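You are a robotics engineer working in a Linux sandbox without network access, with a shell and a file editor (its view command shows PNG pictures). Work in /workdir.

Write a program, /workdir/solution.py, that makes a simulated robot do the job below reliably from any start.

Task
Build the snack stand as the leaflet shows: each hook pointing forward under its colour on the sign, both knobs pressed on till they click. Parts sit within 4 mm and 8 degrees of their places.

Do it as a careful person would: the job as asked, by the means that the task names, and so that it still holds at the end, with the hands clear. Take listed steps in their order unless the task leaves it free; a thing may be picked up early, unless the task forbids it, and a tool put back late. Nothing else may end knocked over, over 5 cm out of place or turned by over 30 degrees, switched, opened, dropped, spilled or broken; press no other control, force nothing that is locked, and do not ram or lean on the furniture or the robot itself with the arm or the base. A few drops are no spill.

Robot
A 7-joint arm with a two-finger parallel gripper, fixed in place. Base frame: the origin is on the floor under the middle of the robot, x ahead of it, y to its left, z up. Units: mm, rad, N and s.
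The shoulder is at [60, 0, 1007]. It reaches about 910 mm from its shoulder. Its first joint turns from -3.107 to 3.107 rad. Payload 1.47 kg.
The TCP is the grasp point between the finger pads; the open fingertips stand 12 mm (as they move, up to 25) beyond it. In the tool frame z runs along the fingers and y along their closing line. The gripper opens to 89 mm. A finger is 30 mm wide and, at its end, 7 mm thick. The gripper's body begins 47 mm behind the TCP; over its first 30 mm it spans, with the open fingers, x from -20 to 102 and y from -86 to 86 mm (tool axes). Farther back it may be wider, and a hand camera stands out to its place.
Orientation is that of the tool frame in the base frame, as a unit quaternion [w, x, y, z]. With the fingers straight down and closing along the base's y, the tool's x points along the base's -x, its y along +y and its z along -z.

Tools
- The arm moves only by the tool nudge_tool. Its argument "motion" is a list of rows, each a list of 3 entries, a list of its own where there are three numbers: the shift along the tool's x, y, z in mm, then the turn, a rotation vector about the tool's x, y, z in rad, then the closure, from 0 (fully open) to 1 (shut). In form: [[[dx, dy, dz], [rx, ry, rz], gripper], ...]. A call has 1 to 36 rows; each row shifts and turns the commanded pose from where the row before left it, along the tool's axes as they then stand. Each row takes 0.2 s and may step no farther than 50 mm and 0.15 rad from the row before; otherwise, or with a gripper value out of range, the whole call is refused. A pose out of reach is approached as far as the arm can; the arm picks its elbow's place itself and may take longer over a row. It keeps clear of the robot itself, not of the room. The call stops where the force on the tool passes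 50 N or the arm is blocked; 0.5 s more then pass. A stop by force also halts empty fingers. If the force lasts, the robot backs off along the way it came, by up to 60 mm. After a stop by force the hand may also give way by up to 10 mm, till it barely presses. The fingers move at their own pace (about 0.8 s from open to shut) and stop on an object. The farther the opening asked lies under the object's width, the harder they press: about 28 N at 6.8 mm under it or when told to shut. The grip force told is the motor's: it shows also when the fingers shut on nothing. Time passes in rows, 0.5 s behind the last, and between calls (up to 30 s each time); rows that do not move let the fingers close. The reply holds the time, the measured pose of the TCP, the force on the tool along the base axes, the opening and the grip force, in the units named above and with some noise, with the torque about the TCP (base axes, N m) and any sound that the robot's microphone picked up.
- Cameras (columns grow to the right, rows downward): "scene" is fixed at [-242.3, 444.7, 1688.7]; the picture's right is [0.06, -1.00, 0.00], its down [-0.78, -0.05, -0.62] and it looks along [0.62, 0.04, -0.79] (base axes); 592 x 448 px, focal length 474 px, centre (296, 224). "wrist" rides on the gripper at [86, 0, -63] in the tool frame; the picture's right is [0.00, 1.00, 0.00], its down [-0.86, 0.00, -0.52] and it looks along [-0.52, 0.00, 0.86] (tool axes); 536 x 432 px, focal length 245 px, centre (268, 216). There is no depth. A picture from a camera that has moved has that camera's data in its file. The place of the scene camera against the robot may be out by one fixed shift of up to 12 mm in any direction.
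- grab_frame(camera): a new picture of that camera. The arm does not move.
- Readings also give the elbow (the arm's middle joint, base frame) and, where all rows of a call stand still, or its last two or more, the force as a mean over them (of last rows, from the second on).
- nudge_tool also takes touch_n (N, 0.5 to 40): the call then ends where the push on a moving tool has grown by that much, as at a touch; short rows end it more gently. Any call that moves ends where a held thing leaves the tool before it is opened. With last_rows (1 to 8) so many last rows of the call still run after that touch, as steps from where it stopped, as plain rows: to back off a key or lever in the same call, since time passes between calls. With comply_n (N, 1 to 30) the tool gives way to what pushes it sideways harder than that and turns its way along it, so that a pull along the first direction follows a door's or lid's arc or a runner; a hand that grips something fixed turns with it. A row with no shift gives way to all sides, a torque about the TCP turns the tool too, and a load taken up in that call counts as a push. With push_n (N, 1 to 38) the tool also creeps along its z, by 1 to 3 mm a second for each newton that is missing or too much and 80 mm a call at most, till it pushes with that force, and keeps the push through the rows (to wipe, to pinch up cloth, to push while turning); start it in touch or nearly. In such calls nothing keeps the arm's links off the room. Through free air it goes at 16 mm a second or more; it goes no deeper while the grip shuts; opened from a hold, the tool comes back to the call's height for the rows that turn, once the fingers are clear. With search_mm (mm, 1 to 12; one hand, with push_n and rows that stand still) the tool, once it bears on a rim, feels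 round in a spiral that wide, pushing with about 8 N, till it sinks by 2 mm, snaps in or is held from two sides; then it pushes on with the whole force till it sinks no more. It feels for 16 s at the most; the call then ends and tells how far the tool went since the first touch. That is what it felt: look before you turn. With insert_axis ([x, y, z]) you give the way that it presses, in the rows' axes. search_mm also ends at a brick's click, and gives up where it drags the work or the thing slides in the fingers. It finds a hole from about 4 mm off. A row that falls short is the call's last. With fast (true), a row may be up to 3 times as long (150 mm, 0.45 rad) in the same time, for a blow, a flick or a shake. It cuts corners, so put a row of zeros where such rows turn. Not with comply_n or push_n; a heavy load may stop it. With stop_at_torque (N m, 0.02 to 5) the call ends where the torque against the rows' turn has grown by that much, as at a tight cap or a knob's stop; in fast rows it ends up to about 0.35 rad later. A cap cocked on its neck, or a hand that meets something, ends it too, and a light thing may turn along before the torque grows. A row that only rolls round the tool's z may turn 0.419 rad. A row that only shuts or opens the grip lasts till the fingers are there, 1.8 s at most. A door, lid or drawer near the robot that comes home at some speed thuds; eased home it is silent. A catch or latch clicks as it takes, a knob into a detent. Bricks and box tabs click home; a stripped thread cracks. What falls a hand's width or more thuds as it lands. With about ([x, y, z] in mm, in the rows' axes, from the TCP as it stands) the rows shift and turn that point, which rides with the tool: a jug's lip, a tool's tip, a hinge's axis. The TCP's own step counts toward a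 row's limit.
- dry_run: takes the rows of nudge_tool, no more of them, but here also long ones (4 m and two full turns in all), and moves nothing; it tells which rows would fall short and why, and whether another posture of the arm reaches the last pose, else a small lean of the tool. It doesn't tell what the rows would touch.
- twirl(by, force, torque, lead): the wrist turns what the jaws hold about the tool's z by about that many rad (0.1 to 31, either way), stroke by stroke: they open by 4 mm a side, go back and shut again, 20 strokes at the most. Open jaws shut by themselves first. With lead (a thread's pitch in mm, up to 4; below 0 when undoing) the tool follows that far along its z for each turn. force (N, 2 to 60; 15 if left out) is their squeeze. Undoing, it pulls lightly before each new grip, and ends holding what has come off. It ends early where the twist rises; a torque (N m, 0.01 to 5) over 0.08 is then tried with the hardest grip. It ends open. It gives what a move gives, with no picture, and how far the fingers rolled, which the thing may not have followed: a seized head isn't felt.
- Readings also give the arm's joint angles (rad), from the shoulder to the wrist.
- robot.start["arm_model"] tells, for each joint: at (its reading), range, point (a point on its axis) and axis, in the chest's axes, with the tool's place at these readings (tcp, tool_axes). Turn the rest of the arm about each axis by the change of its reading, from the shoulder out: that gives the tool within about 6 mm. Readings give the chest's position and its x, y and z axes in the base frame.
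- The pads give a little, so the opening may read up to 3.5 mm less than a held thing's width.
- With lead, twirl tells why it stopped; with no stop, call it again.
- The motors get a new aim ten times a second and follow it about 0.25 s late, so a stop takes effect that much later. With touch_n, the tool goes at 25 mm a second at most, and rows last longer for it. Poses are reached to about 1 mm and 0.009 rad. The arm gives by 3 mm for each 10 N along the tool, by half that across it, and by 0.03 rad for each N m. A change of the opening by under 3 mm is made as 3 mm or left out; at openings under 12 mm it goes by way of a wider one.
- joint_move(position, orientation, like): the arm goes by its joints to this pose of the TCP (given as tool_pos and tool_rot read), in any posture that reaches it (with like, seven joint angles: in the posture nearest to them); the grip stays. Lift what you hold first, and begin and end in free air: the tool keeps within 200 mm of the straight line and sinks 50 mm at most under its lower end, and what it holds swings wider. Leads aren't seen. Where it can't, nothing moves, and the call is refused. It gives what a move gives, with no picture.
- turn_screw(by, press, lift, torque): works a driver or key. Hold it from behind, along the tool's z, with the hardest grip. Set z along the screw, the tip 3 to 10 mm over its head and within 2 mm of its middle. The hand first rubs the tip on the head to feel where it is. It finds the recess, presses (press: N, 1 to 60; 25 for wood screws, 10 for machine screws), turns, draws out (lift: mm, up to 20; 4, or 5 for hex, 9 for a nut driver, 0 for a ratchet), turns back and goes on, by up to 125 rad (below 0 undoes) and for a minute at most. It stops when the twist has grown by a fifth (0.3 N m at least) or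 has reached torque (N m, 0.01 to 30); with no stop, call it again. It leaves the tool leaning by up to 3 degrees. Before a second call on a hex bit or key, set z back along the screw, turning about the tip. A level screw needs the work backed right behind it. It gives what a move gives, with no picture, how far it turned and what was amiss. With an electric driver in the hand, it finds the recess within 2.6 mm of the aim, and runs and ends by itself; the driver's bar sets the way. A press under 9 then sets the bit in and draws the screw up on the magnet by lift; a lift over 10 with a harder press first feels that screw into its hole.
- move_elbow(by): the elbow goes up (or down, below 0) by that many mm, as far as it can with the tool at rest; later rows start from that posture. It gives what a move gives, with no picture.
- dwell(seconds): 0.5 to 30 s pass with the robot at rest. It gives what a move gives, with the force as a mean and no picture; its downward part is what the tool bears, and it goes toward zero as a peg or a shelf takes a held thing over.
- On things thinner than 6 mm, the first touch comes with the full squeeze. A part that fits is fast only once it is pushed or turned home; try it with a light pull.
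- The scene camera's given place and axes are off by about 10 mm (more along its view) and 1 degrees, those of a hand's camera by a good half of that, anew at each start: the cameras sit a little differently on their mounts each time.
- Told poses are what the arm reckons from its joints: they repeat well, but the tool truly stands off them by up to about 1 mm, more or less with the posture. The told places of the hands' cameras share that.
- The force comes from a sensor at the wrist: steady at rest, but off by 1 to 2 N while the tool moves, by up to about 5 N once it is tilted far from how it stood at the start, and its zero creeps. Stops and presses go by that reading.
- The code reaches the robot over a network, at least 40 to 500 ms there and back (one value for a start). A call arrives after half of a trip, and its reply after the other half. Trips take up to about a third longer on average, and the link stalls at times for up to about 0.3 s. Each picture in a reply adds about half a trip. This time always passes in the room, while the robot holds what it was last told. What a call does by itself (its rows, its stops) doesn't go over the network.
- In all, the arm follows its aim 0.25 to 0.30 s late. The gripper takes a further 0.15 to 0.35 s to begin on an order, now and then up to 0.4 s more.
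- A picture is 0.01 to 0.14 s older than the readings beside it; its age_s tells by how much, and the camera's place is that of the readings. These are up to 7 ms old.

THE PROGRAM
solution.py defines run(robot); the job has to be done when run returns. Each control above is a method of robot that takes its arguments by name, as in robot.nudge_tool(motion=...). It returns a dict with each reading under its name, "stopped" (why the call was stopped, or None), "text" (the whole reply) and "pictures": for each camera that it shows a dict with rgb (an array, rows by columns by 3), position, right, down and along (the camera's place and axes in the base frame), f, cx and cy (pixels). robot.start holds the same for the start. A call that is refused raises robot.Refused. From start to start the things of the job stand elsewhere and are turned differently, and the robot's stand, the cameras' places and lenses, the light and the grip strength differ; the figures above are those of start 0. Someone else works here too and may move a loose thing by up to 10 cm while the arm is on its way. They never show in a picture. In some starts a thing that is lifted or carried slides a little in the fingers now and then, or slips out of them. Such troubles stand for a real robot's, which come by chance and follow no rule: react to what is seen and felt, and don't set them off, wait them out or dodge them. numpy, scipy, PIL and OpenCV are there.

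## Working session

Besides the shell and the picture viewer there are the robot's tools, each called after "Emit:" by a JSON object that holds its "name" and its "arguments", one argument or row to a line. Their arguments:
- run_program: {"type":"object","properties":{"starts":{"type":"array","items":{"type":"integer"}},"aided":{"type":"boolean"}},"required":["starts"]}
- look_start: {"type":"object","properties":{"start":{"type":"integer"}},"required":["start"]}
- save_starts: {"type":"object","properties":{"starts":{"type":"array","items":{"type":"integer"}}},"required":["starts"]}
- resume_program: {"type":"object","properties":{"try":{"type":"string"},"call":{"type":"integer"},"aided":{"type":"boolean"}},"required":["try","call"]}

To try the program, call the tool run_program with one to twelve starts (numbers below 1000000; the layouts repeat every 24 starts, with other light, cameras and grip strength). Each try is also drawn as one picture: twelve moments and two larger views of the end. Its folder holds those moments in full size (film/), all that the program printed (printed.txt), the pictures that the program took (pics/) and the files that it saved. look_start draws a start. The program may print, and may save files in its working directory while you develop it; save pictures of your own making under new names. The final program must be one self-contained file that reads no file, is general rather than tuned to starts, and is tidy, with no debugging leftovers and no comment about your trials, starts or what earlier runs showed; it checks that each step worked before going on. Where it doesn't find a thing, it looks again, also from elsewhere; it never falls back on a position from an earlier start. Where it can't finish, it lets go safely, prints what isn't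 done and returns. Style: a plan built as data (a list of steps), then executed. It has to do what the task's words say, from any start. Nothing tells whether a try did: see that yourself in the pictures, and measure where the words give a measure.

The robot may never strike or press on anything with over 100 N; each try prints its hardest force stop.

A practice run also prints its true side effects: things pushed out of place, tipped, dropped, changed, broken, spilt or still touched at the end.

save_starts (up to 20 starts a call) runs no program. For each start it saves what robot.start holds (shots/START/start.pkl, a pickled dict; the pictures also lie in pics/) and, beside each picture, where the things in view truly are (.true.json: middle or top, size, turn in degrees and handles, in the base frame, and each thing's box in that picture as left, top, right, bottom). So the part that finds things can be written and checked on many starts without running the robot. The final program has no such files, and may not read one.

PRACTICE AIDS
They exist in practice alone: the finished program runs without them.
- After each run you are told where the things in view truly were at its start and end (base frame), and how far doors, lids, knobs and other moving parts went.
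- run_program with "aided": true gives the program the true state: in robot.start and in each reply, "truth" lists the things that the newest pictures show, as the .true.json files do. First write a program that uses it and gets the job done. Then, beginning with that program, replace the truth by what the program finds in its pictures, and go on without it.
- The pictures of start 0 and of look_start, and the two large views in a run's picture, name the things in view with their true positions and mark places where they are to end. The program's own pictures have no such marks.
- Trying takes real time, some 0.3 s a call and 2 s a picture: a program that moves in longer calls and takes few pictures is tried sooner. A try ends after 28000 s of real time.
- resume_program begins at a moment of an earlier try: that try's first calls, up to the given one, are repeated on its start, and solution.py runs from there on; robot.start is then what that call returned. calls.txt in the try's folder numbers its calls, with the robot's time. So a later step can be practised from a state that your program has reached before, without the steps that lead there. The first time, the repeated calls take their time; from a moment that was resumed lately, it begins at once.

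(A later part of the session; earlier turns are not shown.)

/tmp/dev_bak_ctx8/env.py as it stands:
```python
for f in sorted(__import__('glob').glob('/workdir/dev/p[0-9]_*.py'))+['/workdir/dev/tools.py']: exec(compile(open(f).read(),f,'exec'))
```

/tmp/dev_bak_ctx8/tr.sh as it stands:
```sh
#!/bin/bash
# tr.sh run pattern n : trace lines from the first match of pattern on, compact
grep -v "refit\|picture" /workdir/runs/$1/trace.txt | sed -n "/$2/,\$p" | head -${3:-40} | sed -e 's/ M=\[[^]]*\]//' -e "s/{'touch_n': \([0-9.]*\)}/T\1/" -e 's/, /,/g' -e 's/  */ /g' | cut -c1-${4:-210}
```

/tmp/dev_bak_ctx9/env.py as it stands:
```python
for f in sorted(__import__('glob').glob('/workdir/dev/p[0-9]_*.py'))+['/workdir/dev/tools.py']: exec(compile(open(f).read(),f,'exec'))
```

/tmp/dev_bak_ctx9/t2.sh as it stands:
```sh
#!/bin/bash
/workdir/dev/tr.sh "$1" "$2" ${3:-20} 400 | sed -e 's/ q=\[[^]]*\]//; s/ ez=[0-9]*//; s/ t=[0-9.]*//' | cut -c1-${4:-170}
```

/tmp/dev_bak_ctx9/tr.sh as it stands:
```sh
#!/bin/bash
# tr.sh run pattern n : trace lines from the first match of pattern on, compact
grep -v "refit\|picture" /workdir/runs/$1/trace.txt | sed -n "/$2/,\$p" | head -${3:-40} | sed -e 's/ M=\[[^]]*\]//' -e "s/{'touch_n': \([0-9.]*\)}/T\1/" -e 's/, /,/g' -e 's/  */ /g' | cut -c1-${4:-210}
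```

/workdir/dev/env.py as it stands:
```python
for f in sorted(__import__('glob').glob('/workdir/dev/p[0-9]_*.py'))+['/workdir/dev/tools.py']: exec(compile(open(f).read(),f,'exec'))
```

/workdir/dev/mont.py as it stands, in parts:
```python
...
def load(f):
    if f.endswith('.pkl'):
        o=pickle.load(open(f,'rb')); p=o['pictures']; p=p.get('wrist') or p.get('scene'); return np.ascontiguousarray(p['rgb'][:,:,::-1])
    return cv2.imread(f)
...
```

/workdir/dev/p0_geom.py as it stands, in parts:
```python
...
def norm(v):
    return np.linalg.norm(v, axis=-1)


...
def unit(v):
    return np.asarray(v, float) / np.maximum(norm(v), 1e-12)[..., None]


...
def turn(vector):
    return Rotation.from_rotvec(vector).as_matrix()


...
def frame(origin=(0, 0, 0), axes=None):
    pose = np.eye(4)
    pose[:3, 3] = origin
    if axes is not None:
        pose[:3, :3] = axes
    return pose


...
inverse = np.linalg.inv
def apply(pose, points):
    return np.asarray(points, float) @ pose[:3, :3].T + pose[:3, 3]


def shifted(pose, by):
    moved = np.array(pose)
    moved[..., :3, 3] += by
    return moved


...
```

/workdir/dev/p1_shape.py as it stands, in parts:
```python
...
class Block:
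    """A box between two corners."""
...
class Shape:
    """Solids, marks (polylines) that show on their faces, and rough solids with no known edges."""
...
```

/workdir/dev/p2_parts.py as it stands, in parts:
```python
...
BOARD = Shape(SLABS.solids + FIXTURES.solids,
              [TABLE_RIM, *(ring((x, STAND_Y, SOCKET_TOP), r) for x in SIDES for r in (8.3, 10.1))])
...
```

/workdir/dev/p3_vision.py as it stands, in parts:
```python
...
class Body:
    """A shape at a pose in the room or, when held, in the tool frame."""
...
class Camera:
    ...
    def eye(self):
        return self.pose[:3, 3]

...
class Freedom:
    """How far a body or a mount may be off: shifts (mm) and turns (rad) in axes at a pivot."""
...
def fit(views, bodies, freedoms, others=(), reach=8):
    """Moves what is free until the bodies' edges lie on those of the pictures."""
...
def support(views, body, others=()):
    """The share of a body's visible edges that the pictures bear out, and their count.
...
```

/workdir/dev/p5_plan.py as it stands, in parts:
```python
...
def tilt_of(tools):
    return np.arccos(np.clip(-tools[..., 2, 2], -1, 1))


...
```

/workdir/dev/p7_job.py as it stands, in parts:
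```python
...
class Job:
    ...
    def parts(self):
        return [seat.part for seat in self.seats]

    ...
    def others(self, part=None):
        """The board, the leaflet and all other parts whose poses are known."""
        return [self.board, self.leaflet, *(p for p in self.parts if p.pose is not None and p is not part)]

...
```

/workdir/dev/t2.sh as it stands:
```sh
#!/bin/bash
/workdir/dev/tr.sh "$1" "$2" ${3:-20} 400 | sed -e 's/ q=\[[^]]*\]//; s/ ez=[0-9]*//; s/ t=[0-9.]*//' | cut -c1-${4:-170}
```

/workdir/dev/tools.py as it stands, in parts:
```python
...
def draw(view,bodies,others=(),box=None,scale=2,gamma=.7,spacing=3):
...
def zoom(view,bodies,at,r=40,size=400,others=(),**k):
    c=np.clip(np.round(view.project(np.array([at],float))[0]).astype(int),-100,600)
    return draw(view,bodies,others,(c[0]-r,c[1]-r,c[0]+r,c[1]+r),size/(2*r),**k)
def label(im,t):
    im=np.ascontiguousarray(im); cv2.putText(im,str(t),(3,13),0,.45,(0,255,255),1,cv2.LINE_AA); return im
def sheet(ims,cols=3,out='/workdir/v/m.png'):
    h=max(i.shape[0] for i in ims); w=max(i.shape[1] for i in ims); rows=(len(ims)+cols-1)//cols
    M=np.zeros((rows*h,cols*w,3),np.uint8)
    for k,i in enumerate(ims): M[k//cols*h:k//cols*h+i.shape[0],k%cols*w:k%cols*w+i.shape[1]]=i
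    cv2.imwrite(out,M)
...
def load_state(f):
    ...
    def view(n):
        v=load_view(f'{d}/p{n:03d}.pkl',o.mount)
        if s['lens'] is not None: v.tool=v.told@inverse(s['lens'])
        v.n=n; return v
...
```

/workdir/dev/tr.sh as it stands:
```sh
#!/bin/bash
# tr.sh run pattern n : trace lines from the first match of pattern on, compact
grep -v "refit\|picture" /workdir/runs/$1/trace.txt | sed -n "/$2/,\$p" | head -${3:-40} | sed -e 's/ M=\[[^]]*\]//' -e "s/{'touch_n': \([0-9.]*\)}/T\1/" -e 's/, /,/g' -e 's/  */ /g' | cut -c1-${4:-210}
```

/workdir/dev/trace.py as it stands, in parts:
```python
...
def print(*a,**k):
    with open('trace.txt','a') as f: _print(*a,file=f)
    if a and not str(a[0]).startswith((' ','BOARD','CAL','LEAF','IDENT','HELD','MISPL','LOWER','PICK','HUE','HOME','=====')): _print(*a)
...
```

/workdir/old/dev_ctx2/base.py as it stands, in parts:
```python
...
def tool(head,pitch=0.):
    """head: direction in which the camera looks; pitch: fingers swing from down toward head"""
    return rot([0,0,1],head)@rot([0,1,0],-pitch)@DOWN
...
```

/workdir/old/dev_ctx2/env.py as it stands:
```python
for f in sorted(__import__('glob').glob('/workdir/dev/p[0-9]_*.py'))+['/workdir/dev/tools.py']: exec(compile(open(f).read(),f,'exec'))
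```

```bash
cd /workdir/dev; grep -n "INJECTED\|=====" ../runs/022_start15/trace.txt | head -30; ./t2.sh 022_start15 "hook: INJECTED" 60 190 | grep -v "o=88"
```

```text
1:===== find the board call 0 cpu 0
43:===== find the parts call 25 cpu 10
277:===== secure the knobs call 46 cpu 29
280:===== read the sign call 47 cpu 30
293:===== fit the left post call 55 cpu 30
346:===== fit the right post call 85 cpu 33
365:fit the right post: INJECTED drop
409:===== fit the right post call 110 cpu 37
467:===== fit the rail call 145 cpu 40
487:fit the rail: INJECTED drop
513:===== fit the rail call 168 cpu 43
570:===== fit the left hook call 199 cpu 47
601:fit the left hook: INJECTED drop
690:===== fit the left hook call 259 cpu 60
789:===== fit the middle hook call 325 cpu 67
832:===== fit the right hook call 356 cpu 69
850:fit the right hook: INJECTED drop
898:===== fit the right hook call 384 cpu 76
1043:===== fit the right hook call 482 cpu 81
1185:===== fit the right hook call 578 cpu 86
1270:===== fit the right hook call 611 cpu 94
1331:===== fit the right hook call 634 cpu 101
fit the left hook: INJECTED drop
HOME twist 0.1
 #222 nudge17 p=[350.5,323.1,1108.0] F=[0.2,0.4,-0.7] o=0.0/21.2
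IDENT hook False [-132.5,54.6,21.5] [-1374,-850,828] [] | est-true [-25.4,-40.1,45.5] true [-94.0,86.0,21.0] yaw -73.0 tilt 180
HOME twist 0.3
HOME twist 2.7
IDENT hook True [-116.6,43.8,6.1] [3003,-735,-2] [0.7,0.57] | est-true [-1.7,-1.8,-2.1] true [-94.0,86.0,21.0] yaw -73.0 tilt 180
===== fit the left hook call 259 cpu 60
IDENT hook True [-116.2,44.1,6.4] [3005,-737,7] [0.7,0.57] | est-true [-1.4,-1.5,-1.7] true [-94.0,86.0,21.0] yaw -73.0 tilt 180
PICK hook cost 10.1 (8,0,-27) spot [-0.0,0.0,18.0] tilt 1.03 -> 0.52 goal [-285.0,-150.3,13.8] [2221,0,2221]
 #272 nudge1 p=[472.4,496.5,995.2] F=[-0.1,0.2,-0.5] o=47.7/0.0
 #273 nudge6 p=[359.5,383.8,995.4] F=[0.1,0.2,-0.6] o=47.7/0.1
 #274 joint0 p=[359.5,383.9,995.4] F=[0.0,0.2,-0.5] o=47.7/0.2
 #275 joint0 p=[359.5,383.8,995.4] F=[0.1,0.1,-0.4] o=47.7/0.0
 #276 joint0 p=[359.5,383.8,995.4] F=[0.3,0.1,-0.5] o=47.7/0.2
 #277 nudge22 p=[363.3,420.0,814.4] F=[-1.3,-2.0,-1.8] o=47.7/0.0
 #279 nudge1 p=[363.0,418.8,815.5] F=[-1.4,-1.7,-1.9] o=47.7/0.1
 #280 nudge12 T4 p=[350.1,456.3,793.1] F=[-1.1,-1.9,-1.8] o=47.7/0.1
 #281 nudge1 p=[349.8,456.4,793.2] F=[-1.4,-2.1,-1.5] o=19.2/28.3
 #282 nudge2 T12 p=[350.2,456.5,802.8] F=[-1.2,-1.7,-2.0] o=19.2/27.9
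 #283 nudge1 p=[349.3,456.0,832.8] F=[-1.1,-1.9,-1.9] o=19.2/27.8
 #284 joint0 p=[349.2,456.6,833.7] F=[-1.4,-1.8,-2.0] o=19.2/27.4
 #285 nudge2 p=[318.3,424.0,832.1] F=[-1.2,-1.8,-1.9] o=19.2/27.7
 #286 nudge17 p=[59.6,485.1,825.6] F=[1.2,1.2,-0.8] o=19.2/27.9
```

```bash
cd /workdir/dev; sed -n '850,1010p' ../runs/022_start15/trace.txt | grep -v "refit\|picture" | sed -e 's/ M=\[[^]]*\]//; s/ q=\[[^]]*\]//; s/ ez=[0-9]*//; s/ t=[0-9.]*//; s/, /,/g; s/  */ /g' | cut -c1-175 | head -64
cat > /tmp/v1.py <<'E'
exec(open('/workdir/dev/env.py').read())
d='/workdir/runs/022_start15'
fs=[f for f in sorted(glob.glob(d+'/s*_held.pkl')) if 384<int(f.split('/s')[-1][:3])<440]
ims=[]
for f in fs[:6]:
    o=load_state(f); n=int(f.split('/s')[-1][:3]); p=[p for p in o.parts if p.held][0]
    ims.append(label(draw(o.view(n),[p,o.parts[2]],o.others(p),scale=1.1,spacing=6),n))
sheet(ims,3)
E
OMP_NUM_THREADS=1 python3 /tmp/v1.py
```

```text
fit the right hook: INJECTED drop
HOME twist 0.1
 #370 nudge17 p=[350.8,322.3,1109.0] F=[-0.1,0.7,-0.3] o=0.0/20.2
 #371 nudge1 p=[351.3,322.5,1109.1] F=[0.3,0.9,-0.6] o=88.8/0.0
 #372 nudge17 p=[418.7,268.1,870.9] F=[0.1,0.2,0.0] o=88.8/0.2
 #374 nudge2 p=[382.5,233.2,871.1] F=[0.2,0.1,-0.4] o=88.8/0.0
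 #375 nudge31 p=[370.4,246.1,871.0] F=[-0.1,0.0,-0.5] o=88.8/0.1
 #376 nudge2 p=[398.5,276.3,869.9] F=[-0.1,0.1,-0.4] o=88.8/0.1
 #378 nudge2 p=[398.9,276.1,900.8] F=[-0.2,-0.4,-0.3] o=88.8/0.1
 #379 nudge17 p=[498.0,244.8,892.8] F=[0.3,0.7,-0.4] o=88.8/0.0
 #380 nudge2 p=[533.0,281.5,893.0] F=[0.2,0.3,-0.8] o=88.8/0.1
 #381 nudge2 p=[533.5,281.8,863.3] F=[0.4,0.7,-0.4] o=88.8/0.1
 #383 nudge3 p=[478.8,250.8,868.3] F=[0.4,0.5,-0.6] o=88.8/0.0
IDENT hook True [123.4,43.6,16.7] [1260,-1176,1260] [0.5,0.55,0.51,0.49] | est-true [-1.8,0.6,-0.3] true [169.0,61.0,17.0] yaw 42.0 tilt 90
===== fit the right hook call 384 cpu 76
 #385 nudge1 p=[481.0,251.7,869.7] F=[0.5,0.4,-0.4] o=88.8/0.1
 #387 nudge11 p=[533.2,211.3,921.9] F=[0.2,0.3,-0.3] o=88.8/0.0
 #388 joint0 p=[533.2,211.7,922.2] F=[-0.2,-0.1,-0.4] o=88.8/0.1
 #389 nudge3 p=[595.0,274.6,921.7] F=[0.1,0.1,-0.3] o=88.8/0.0
IDENT hook True [123.3,43.5,16.2] [1263,-1173,1263] [0.52,0.52] | est-true [-2.0,0.8,-0.8] true [169.0,61.0,17.0] yaw 42.0 tilt 90
PICK hook cost 5.0 (5,0,-4) spot [-7.0,0.0,15.0] tilt 0.26 -> 1.31 goal [78.0,100.0,199.5] [0,0,0]
 #391 nudge1 p=[595.3,273.7,921.3] F=[0.0,0.0,-0.3] o=47.1/0.1
 #392 nudge19 p=[475.0,269.4,827.1] F=[0.4,0.3,-0.4] o=47.1/0.1
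 #393 nudge2 p=[498.5,293.6,826.3] F=[0.0,0.2,-0.5] o=47.1/0.0
 #395 nudge1 p=[500.0,294.6,826.7] F=[0.1,0.3,-0.3] o=47.1/0.0
 #396 nudge12 {'touch_n': 4} p=[507.2,303.1,782.1] F=[0.2,0.3,-0.2] o=47.1/0.1
 #397 nudge1 p=[507.9,303.0,783.2] F=[1.2,-1.1,1.8] o=19.2/27.1
 #398 nudge3 {'touch_n': 12} p=[506.8,303.1,794.6] F=[0.0,0.5,-0.6] o=19.2/27.9
 #399 nudge1 p=[506.2,304.0,824.0] F=[0.1,0.3,-0.6] o=19.2/27.8
 #400 nudge5 p=[409.9,206.8,825.1] F=[0.3,0.3,-0.8] o=19.2/27.6
 #401 nudge36 p=[443.9,267.5,945.1] F=[-2.0,-2.9,-1.7] o=19.2/28.4
 #402 nudge13 p=[453.3,290.0,988.8] F=[-2.3,-3.6,-2.1] o=18.9/27.8
 #403 nudge2 p=[494.3,332.2,989.1] F=[-2.4,-3.9,-2.2] o=18.9/27.9
HELD hook off 2.3 vs grip [-1.5 -1.03 -0.42] [-2.73 9.27 2.67] 0.60/165 | est-true [0.2,-0.2,0.0] true [77.0,3.0,217.0] yaw -45.0 tilt 1
 #405 nudge2 p=[531.9,366.9,990.1] F=[-4.7,-9.4,-2.9] o=18.9/27.8
HELD hook off 1.6 vs grip [-1.97 -0.94 0.06] [ 4.55 -1.07 -3.81] 0.58/165 | est-true [0.7,-0.4,-0.7] true [79.0,55.0,217.0] yaw -45.0 tilt 1
MISPLACED [[-0.1,0.2]]
 #407 nudge3 {'touch_n': 4} p=[532.9,366.4,988.7] F=[-4.6,-9.1,-2.4] o=18.9/27.8 stopped in row 3: TOUCH
 #408 nudge1 {'touch_n': 6} p=[533.3,365.9,987.7] F=[-4.5,-9.6,-4.1] o=18.9/28.4 stopped in row 1: TOUCH
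 #409 nudge1 {'touch_n': 6} p=[532.8,366.2,987.5] F=[-4.2,-9.9,-1.6] o=18.9/27.9 stopped in row 1: TOUCH
 #410 nudge1 {'touch_n': 6} p=[533.2,366.9,986.9] F=[-3.8,-10.0,-2.7] o=18.9/27.3 stopped in row 1: TOUCH
 #411 nudge1 {'touch_n': 6} p=[532.7,366.4,986.5] F=[-3.7,-9.9,-2.7] o=18.9/27.8 stopped in row 1: TOUCH
 #412 nudge13 {'touch_n': 4} p=[533.3,365.1,986.3] F=[-4.4,-9.3,-1.5] o=18.9/27.9 stopped in row 4: TOUCH
LOWERED left 28.5 of 24 [82.0,99.3,228.0] [12,-10,-8]
 #413 nudge1 p=[533.7,364.9,989.5] F=[-4.3,-9.7,-4.6] o=18.9/28.5
 #414 nudge1 p=[532.3,366.7,990.9] F=[-3.1,-11.2,-4.3] o=18.9/28.0
HELD hook off 1.8 vs grip [-2.52 -1.16 0.42] [ -8.13 -3.07 -17.34] 0.59/168 | est-true [-0.5,0.2,-2.3] true [79.0,55.0,219.0] yaw -46.0 tilt 1
MISPLACED [[-0.4,0.1]]
 #416 nudge3 {'touch_n': 4} p=[534.1,365.1,990.2] F=[-4.3,-9.7,-2.3] o=18.9/27.7 stopped in row 3: TOUCH
 #417 nudge2 {'touch_n': 6} p=[534.7,364.7,988.2] F=[-4.2,-10.2,-4.1] o=18.9/27.5 stopped in row 2: TOUCH
 #418 nudge1 {'touch_n': 6} p=[535.0,364.6,988.6] F=[-4.1,-9.7,-2.9] o=18.9/27.7 stopped in row 1: TOUCH
 #419 nudge2 {'touch_n': 6} p=[535.1,364.8,987.8] F=[-4.1,-10.0,-3.9] o=18.9/28.2 stopped in row 2: TOUCH
 #420 nudge1 {'touch_n': 6} p=[534.9,365.0,987.8] F=[-3.9,-10.4,-2.7] o=18.9/27.9 stopped in row 1: TOUCH
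 #421 nudge14 {'touch_n': 4} p=[536.0,363.8,987.4] F=[-4.8,-9.3,-1.6] o=18.9/28.0 stopped in row 4: TOUCH
LOWERED left 29.3 of 24 [84.0,100.5,228.8] [13,-1,-8]
 #422 nudge1 p=[536.2,363.7,990.6] F=[-4.2,-9.8,-4.5] o=18.9/27.7
 #423 nudge1 p=[534.1,365.3,991.1] F=[-1.9,-11.7,-4.2] o=18.9/27.7
HELD hook off 3.3 vs grip [-2.35 0.2 0.29] [ 3.38 0.43 19.5 ] 0.52/141 | est-true [-0.3,-0.1,-0.1] true [82.0,55.0,220.0] yaw -45.0 tilt 1
 #425 nudge1 p=[532.0,365.3,990.4] F=[-1.2,-12.4,-5.3] o=18.9/27.6
HELD hook off 0.3 vs grip [-2.25 0.15 0.31] [ 0.7 -4.18 19.51] 0.52/142 | est-true [0.3,0.8,-0.5] true [80.0,54.0,218.0] yaw -45.0 tilt 1
MISPLACED [[-0.1,1.4]]
 #427 nudge3 {'touch_n': 4} p=[533.6,362.4,990.1] F=[-3.0,-10.5,-1.8] o=18.9/28.4 stopped in row 3: TOUCH
 #428 nudge2 {'touch_n': 6} p=[534.0,362.2,986.3] F=[-3.4,-9.9,-1.3] o=18.9/27.8 stopped in row 2: TOUCH
 #429 nudge1 {'touch_n': 6} p=[534.2,362.4,984.9] F=[-3.3,-10.5,-1.8] o=18.9/28.4 stopped in row 1: TOUCH
```

View /workdir/v/m.png

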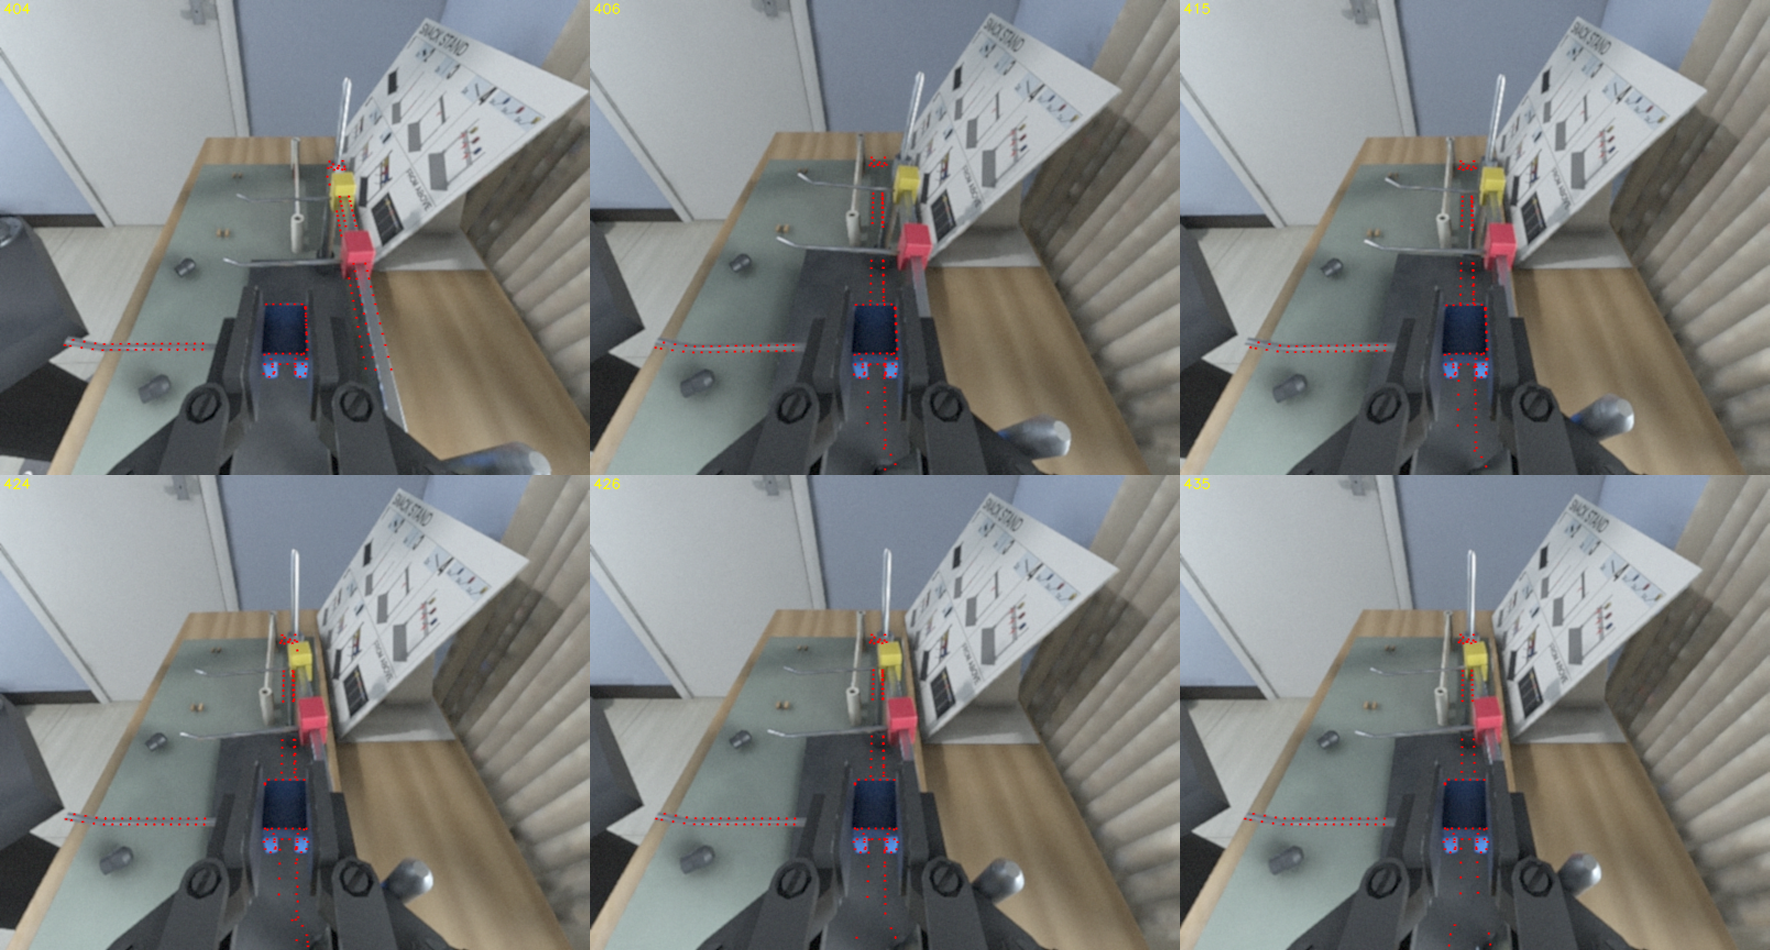

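```bash
cd /workdir/dev
cat > t_slide.py <<'E'
"""held-fit bench: the grip is told to be s mm higher than it was; is the slide found?  t_slide.py half"""
exec(open('/workdir/dev/env.py').read())
import re
from t_cases import held_cases
E
cat > t_slide.py <<'E'
"""held-fit bench: the grip is told to be s mm higher than it was; is the slide found?  t_slide.py half"""
exec(open('/workdir/dev/env.py').read())
import re
NAMES={'post':'stand post','rail':'hook rail','hook':'packet hook','sign':'snack sign','knob':'end knob'}
def cases(pats):
    for d in sorted(g for pat in pats for g in glob.glob(f'/workdir/runs/{pat}')):
        n=0;k=0
        for l in open(d+'/trace.txt'):
            m=re.match(r'  #(\d+) ',l)
            if m: n=int(m[1])
            m=re.match(r'PICK (\w+) cost \S+ (\(.*?\))',l)
            if m: point=eval(m[2]); k=0
            m=re.match(r'HELD (\w+) off ([\d.]+) vs grip \[(.*?)\] \[(.*?)\].*est-true \[(.*?)\]',l)
            if m:
                k+=1
                if k==1 and n<560 and norm(np.array(eval(m[5])))<8:
                    yield d,n,m[1],frame(np.array(m[3].split(),float),turn(np.array(m[4].split(),float)/1000)),point
def one(v,p,O,start,taken,point,slack):
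    st=min(.04,1/p.shape.radius); t=Body(p.shape,start,True)
    fit([v],[t],[Freedom(t,(slack,.6,.7*slack),(st,min(slack,slack**2/7+1)/45,st),apply(inverse(start)@taken,point),np.eye(3))],O,round(5+3*slack))
    return (*support([v],t,O),t.pose)
if __name__=='__main__':
    R=[]; rng=np.random.default_rng(int(sys.argv[1]))
    for d,n,kind,slid,point in list(cases(['020_*','022_*']))[int(sys.argv[1])::2]:
        S=load_state(f'{d}/s{n:03d}_held.pkl'); p=[p for p in S.parts if p.held][0]; v=S.view(n); O=S.others(p)
        T=[t['centre'] for t in v.truth if t['name']==NAMES[kind]]
        if not T: continue
        c=np.array(min(T,key=lambda c:norm(apply(v.tool,p.middle)-c))); down=unit(-v.tool[2,:3]*[1,0,1]); true=inverse(slid)@p.pose
        for s in (0,rng.uniform(6,36 if kind=='post' else 18)):
            taken=shifted(true,-s*down); H=[('tight',0,1),('wide',0,7)]+[('slid',x,2.5) for x in range(7,43,7)]
            out=[]
            for name,x,slack in H:
                sh,cn,pose=one(v,p,O,shifted(taken,x*down),taken,point,slack)
                out.append((name,x,sh,cn,S.board.pose[:3,:3].T@(apply(v.tool@pose,p.shape.middle)-c)))
            R.append((d[14:],n,kind,s,tilt_of(v.tool),out))
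    pickle.dump(R,open(f'/tmp/slide{sys.argv[1]}.pkl','wb')); print(len(R))
E
export OMP_NUM_THREADS=1; (time python3 t_slide.py 0) 2>&1 | tail -5 & python3 t_slide.py 1 2>&1 | tail -5; wait
cat > t_slide_show.py <<'E'
import pickle,numpy as np,sys
np.set_printoptions(suppress=True,precision=1,linewidth=200)
R=pickle.load(open('/tmp/slide0.pkl','rb'))+pickle.load(open('/tmp/slide1.pkl','rb'))
for CH in (.22,):
  for kind in ('post','rail','hook','sign','knob'):
    rows=[r for r in R if r[2]==kind]
    sc=lambda o:(o[2]-CH)*o[3]
    g0=[max(sc(o) for o in r[-1][2:])-sc(r[-1][0]) for r in rows if r[3]==0]; gw=[sc(r[-1][1])-sc(r[-1][0]) for r in rows if r[3]==0]
    print(kind,len(rows)//2,'count',np.mean([r[-1][0][3] for r in rows]).round(),'share',np.percentile([r[-1][0][2] for r in rows if r[3]==0],[0,10,50]).round(2).tolist(),'no slide: gain of slid',np.sort(g0)[-4:],'of wide',np.sort(gw)[-4:])
    print('   slid: gain',np.sort([max(sc(o) for o in r[-1][1:])-sc(r[-1][0]) for r in rows if r[3]])[:6])
    for pen in (2,3,5):
        E=[[np.linalg.norm(max(r[-1],key=lambda o:sc(o)-pen*(o[0]!='tight')*(1.5 if o[0]=='wide' else 1))[4]) for r in rows if (r[3]>0)==k] for k in (False,True)]
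        print('   pen',pen,'err no slide',np.sort(E[0])[-4:],'slid',np.sort(E[1])[-6:],'median',np.median(E[1]).round(1))
E
python3 t_slide_show.py
```

```text
82
82

real	0m14.915s
user	0m14.590s
sys	0m0.244s
post 21 count 42.0 share [0.22, 0.39, 0.51] no slide: gain of slid [0.3 0.4 0.4 1.4] of wide [1.1 1.1 1.4 1.7]
   slid: gain [-1.2  2.6  2.9  4.6  4.9  5. ]
   pen 2 err no slide [2.9 3.1 4.  5.1] slid [ 4.5  4.9  7.   7.9 10.9 13.3] median 2.8
   pen 3 err no slide [2.9 3.1 4.  5.1] slid [ 4.9  7.   7.9 10.9 13.3 21.7] median 3.0
   pen 5 err no slide [2.9 3.1 4.  5.1] slid [ 7.   7.9 13.3 20.1 21.7 29.4] median 3.9
rail 8 count 64.0 share [0.47, 0.49, 0.53] no slide: gain of slid [-0.8 -0.8 -0.6  1.1] of wide [0.  0.4 0.5 1.2]
   slid: gain [ 8.  10.6 14.8 15.4 18.9 25.6]
   pen 2 err no slide [1.7 1.9 1.9 3.1] slid [0.6 2.1 2.6 3.3 4.2 5.3] median 2.3
   pen 3 err no slide [1.7 1.9 1.9 3.1] slid [0.6 2.1 2.6 3.3 4.2 5.3] median 2.3
   pen 5 err no slide [1.7 1.9 1.9 3.1] slid [0.6 2.1 2.6 3.3 4.2 5.3] median 2.3
hook 27 count 40.0 share [0.34, 0.41, 0.47] no slide: gain of slid [1.9 2.1 3.1 4.1] of wide [1.7 2.2 2.6 3.8]
   slid: gain [5.  5.4 6.5 6.8 7.1 7.5]
   pen 2 err no slide [3.2 3.6 3.8 4.4] slid [3.4 3.6 3.8 3.9 4.4 7.7] median 2.2
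   pen 3 err no slide [3.2 3.6 3.8 4.4] slid [3.4 3.6 3.8 3.9 4.4 7.7] median 2.2
   pen 5 err no slide [3.  3.1 3.2 3.8] slid [3.4 3.6 3.8 3.9 4.4 7.7] median 2.2
sign 7 count 71.0 share [0.57, 0.58, 0.67] no slide: gain of slid [-3.  -1.3  0.6  2. ] of wide [0.9 1.1 2.  2.1]
   slid: gain [19.1 21.5 25.2 35.3 35.5 36.7]
   pen 2 err no slide [1.7 1.8 2.1 2.6] slid [ 2.4  2.4  2.6  3.8  5.  11.8] median 2.6
   pen 3 err no slide [1.7 1.7 1.8 2.1] slid [ 2.4  2.4  2.6  3.8  5.  11.8] median 2.6
   pen 5 err no slide [1.7 1.7 1.8 2.1] slid [ 2.4  2.4  2.6  3.8  5.  11.8] median 2.6
knob 19 count 72.0 share [0.51, 0.58, 0.69] no slide: gain of slid [0.  0.2 0.2 1. ] of wide [0.2 1.6 1.7 2.7]
   slid: gain [12.4 14.8 16.6 19.3 22.  22.6]
   pen 2 err no slide [2.3 2.6 2.8 3.4] slid [2.1 2.3 2.4 2.5 2.5 3.7] median 2.0
   pen 3 err no slide [2.3 2.6 2.8 3.4] slid [2.1 2.3 2.4 2.5 2.5 3.7] median 2.0
   pen 5 err no slide [2.3 2.6 2.8 3.4] slid [2.1 2.3 2.4 2.5 2.5 3.7] median 2.0
```

```bash
cd /workdir/dev; grep -n "o=5[0-9].*/2[0-9]" -B9 ../runs/022_start2/trace.txt | grep -v "refit\|picture" | sed -e 's/ M=\[[^]]*\]//; s/ q=\[[^]]*\]//; s/ ez=[0-9]*//; s/ t=[0-9.]*//; s/, /,/g; s/  */ /g' | cut -c1-175 | head -24; grep -v '^  ' ../runs/022_start2/trace.txt | grep -i "sign" | cut -c1-200 | head -20
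```

```text
1043-IDENT sign True [-295.6,69.5,8.3] [1571,1,1] [0.6,0.44] | est-true [-0.3,-1.3,-0.2] true [-295.0,36.0,9.0] yaw -90.0 tilt 90
1044-PICK sign cost 9.4 (-45,0,45) spot [11.0,0.0,17.0] tilt 0.26 -> 1.57 goal [0.0,100.0,212.5] [0,0,3142]
1045- #459 nudge1 p=[516.0,218.3,914.5] F=[0.1,0.4,-2.1] o=76.8/0.1
1046- #460 nudge16 p=[460.2,275.5,820.3] F=[0.2,0.1,-2.0] o=76.8/0.2
1049- #462 nudge1 p=[460.7,275.1,820.0] F=[0.1,0.4,-2.1] o=76.8/0.0
1050- #463 nudge12 {'touch_n': 4} p=[460.2,262.9,777.6] F=[0.1,0.5,-2.1] o=76.8/0.0
1051: #464 nudge1 p=[460.2,263.1,778.0] F=[-0.1,0.6,-2.3] o=52.0/27.7
--
1091-IDENT sign True [-295.6,68.7,8.8] [1571,3,3] [0.47,0.6] | est-true [-0.2,-1.1,0.3] true [-295.0,35.0,9.0] yaw -90.0 tilt 90
1092-PICK sign cost 9.4 (-45,0,45) spot [11.0,0.0,17.0] tilt 0.26 -> 1.57 goal [0.0,100.0,212.5] [0,0,3142]
1093- #481 nudge1 p=[456.2,266.8,915.1] F=[0.0,0.2,-2.1] o=76.8/0.1
1094- #482 nudge6 p=[459.8,274.5,821.2] F=[0.4,0.1,-2.3] o=76.8/0.1
1097- #484 nudge1 p=[459.5,274.3,821.5] F=[0.1,0.2,-2.2] o=76.8/0.1
1098- #485 nudge12 {'touch_n': 4} p=[459.4,263.4,776.7] F=[0.2,0.5,-2.3] o=76.8/0.0
1099: #486 nudge1 p=[459.5,263.2,776.9] F=[-0.9,-0.2,-0.3] o=52.0/28.1
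--
1126-IDENT sign True [-295.4,67.6,8.8] [1571,3,3] [0.43,0.62] | est-true [-1.0,-0.1,0.3] true [-294.0,33.0,9.0] yaw -90.0 tilt 90
1127-PICK sign cost 9.4 (-45,0,45) spot [11.0,0.0,17.0] tilt 0.26 -> 1.57 goal [0.0,100.0,212.5] [0,0,3142]
1128- #504 nudge1 p=[454.4,268.4,914.2] F=[0.0,0.3,-2.3] o=76.8/0.1
1129- #505 nudge6 p=[457.6,273.9,820.8] F=[0.1,0.7,-2.0] o=76.8/0.0
1132- #507 nudge1 p=[458.1,274.6,820.9] F=[0.2,0.6,-2.0] o=76.8/0.0
1133- #508 nudge12 {'touch_n': 4} p=[458.4,263.2,778.1] F=[0.0,0.7,-2.3] o=76.8/0.0
1134: #509 nudge1 p=[458.8,263.0,778.1] F=[-0.5,0.7,-1.9] o=52.0/27.7
--
===== read the sign call 88 cpu 44
IDENT sign True [-295.2, 59.8, 0.1] [0, 0, 1] [0.7, 0.73] | est-true [0.0, -0.0, 0.6] true [-295.0, 60.0, 35.0] yaw -90.0 tilt 0
===== fit the sign call 422 cpu 81
IDENT sign True [-295.1, 59.7, 0.0] [0, 0, 0] [0.7, 0.73] | est-true [0.2, -0.1, 0.5] true [-295.0, 60.0, 35.0] yaw -90.0 tilt 0
PICK sign cost 0.2 (-45, 0, 50) spot [0.0, 0.0, 8.0] tilt 0.00 -> 0.00 goal [0.0, 100.0, 187.5] [0, 0, 0]
fit the sign: INJECTED drop
IDENT sign True [-295.0, 70.3, 8.7] [1571, 1, 1] [0.45, 0.48, 0.61, 0.61] | est-true [0.3, -0.5, 0.2] true [-295.0, 36.0, 9.0] yaw -90.0 tilt 90
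===== fit the sign call 454 cpu 89
IDENT sign True [-295.6, 69.5, 8.3] [1571, 1, 1] [0.6, 0.44] | est-true [-0.3, -1.3, -0.2] true [-295.0, 36.0, 9.0] yaw -90.0 tilt 90
PICK sign cost 9.4 (-45, 0, 45) spot [11.0, 0.0, 17.0] tilt 0.26 -> 1.57 goal [0.0, 100.0, 212.5] [0, 0, 3142]
fit the sign: the fingers did not close on the sign
===== fit the sign call 474 cpu 94
IDENT sign True [-295.6, 68.7, 8.8] [1571, 3, 3] [0.47, 0.6] | est-true [-0.2, -1.1, 0.3] true [-295.0, 35.0, 9.0] yaw -90.0 tilt 90
PICK sign cost 9.4 (-45, 0, 45) spot [11.0, 0.0, 17.0] tilt 0.26 -> 1.57 goal [0.0, 100.0, 212.5] [0, 0, 3142]
fit the sign: the fingers did not close on the sign
===== fit the sign call 497 cpu 99
IDENT sign True [-295.4, 67.6, 8.8] [1571, 3, 3] [0.43, 0.62] | est-true [-1.0, -0.1, 0.3] true [-294.0, 33.0, 9.0] yaw -90.0 tilt 90
PICK sign cost 9.4 (-45, 0, 45) spot [11.0, 0.0, 17.0] tilt 0.26 -> 1.57 goal [0.0, 100.0, 212.5] [0, 0, 3142]
fit the sign: the fingers did not close on the sign
===== fit the sign call 524 cpu 103
```

```bash
cd /workdir/dev; cat > /tmp/v3.py <<'E'
exec(open('/workdir/dev/env.py').read())
import re
ims=[]
for d in sorted(glob.glob('/workdir/runs/020_start*'))[:6]:
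    fs=[f for f in sorted(glob.glob(d+'/s*_ident.pkl'))]
    for f in fs:
        s=pickle.load(open(f,'rb')); n=int(f.split('/s')[-1][:3])
        if s['views'][6] and s['views'][6][-1]==n and len(s['views'][6])==2:
            S=load_state(f); p=S.parts[6]; vs=[S.view(j) for j in s['views'][6]]
            out=[]
            for rng in (np.arange(15,25,.5),np.arange(66,74,.5)):
                sc=[support(vs,Body(Shape([],[[(-110,-2.45,z),(110,-2.45,z)]],[Block((0,0,-100),(1,1,-99))]),p.pose),[])[0] for z in rng]
                out.append([(float(z),round(float(x),2)) for z,x,a,b in zip(rng[1:],sc[1:],sc,sc[2:]) if x>max(a,b,.2)])
            print(d[14:],n,out)
            if len(ims)<3: ims.append(zoom(vs[0],[],apply(p.pose,(-100,0,35)),r=70,size=500))
            break
sheet(ims,3)
E
OMP_NUM_THREADS=1 python3 /tmp/v3.py
```

```text
020_start14 68 [[(18.0, 0.77), (22.5, 0.74)], [(70.5, 0.55)]]
020_start17 94 [[], [(68.5, 0.77)]]
020_start22 93 [[(16.0, 0.49), (17.0, 0.48), (22.5, 0.44), (24.0, 0.45)], [(69.0, 0.8)]]
020_start5 72 [[], [(69.5, 0.78)]]
```

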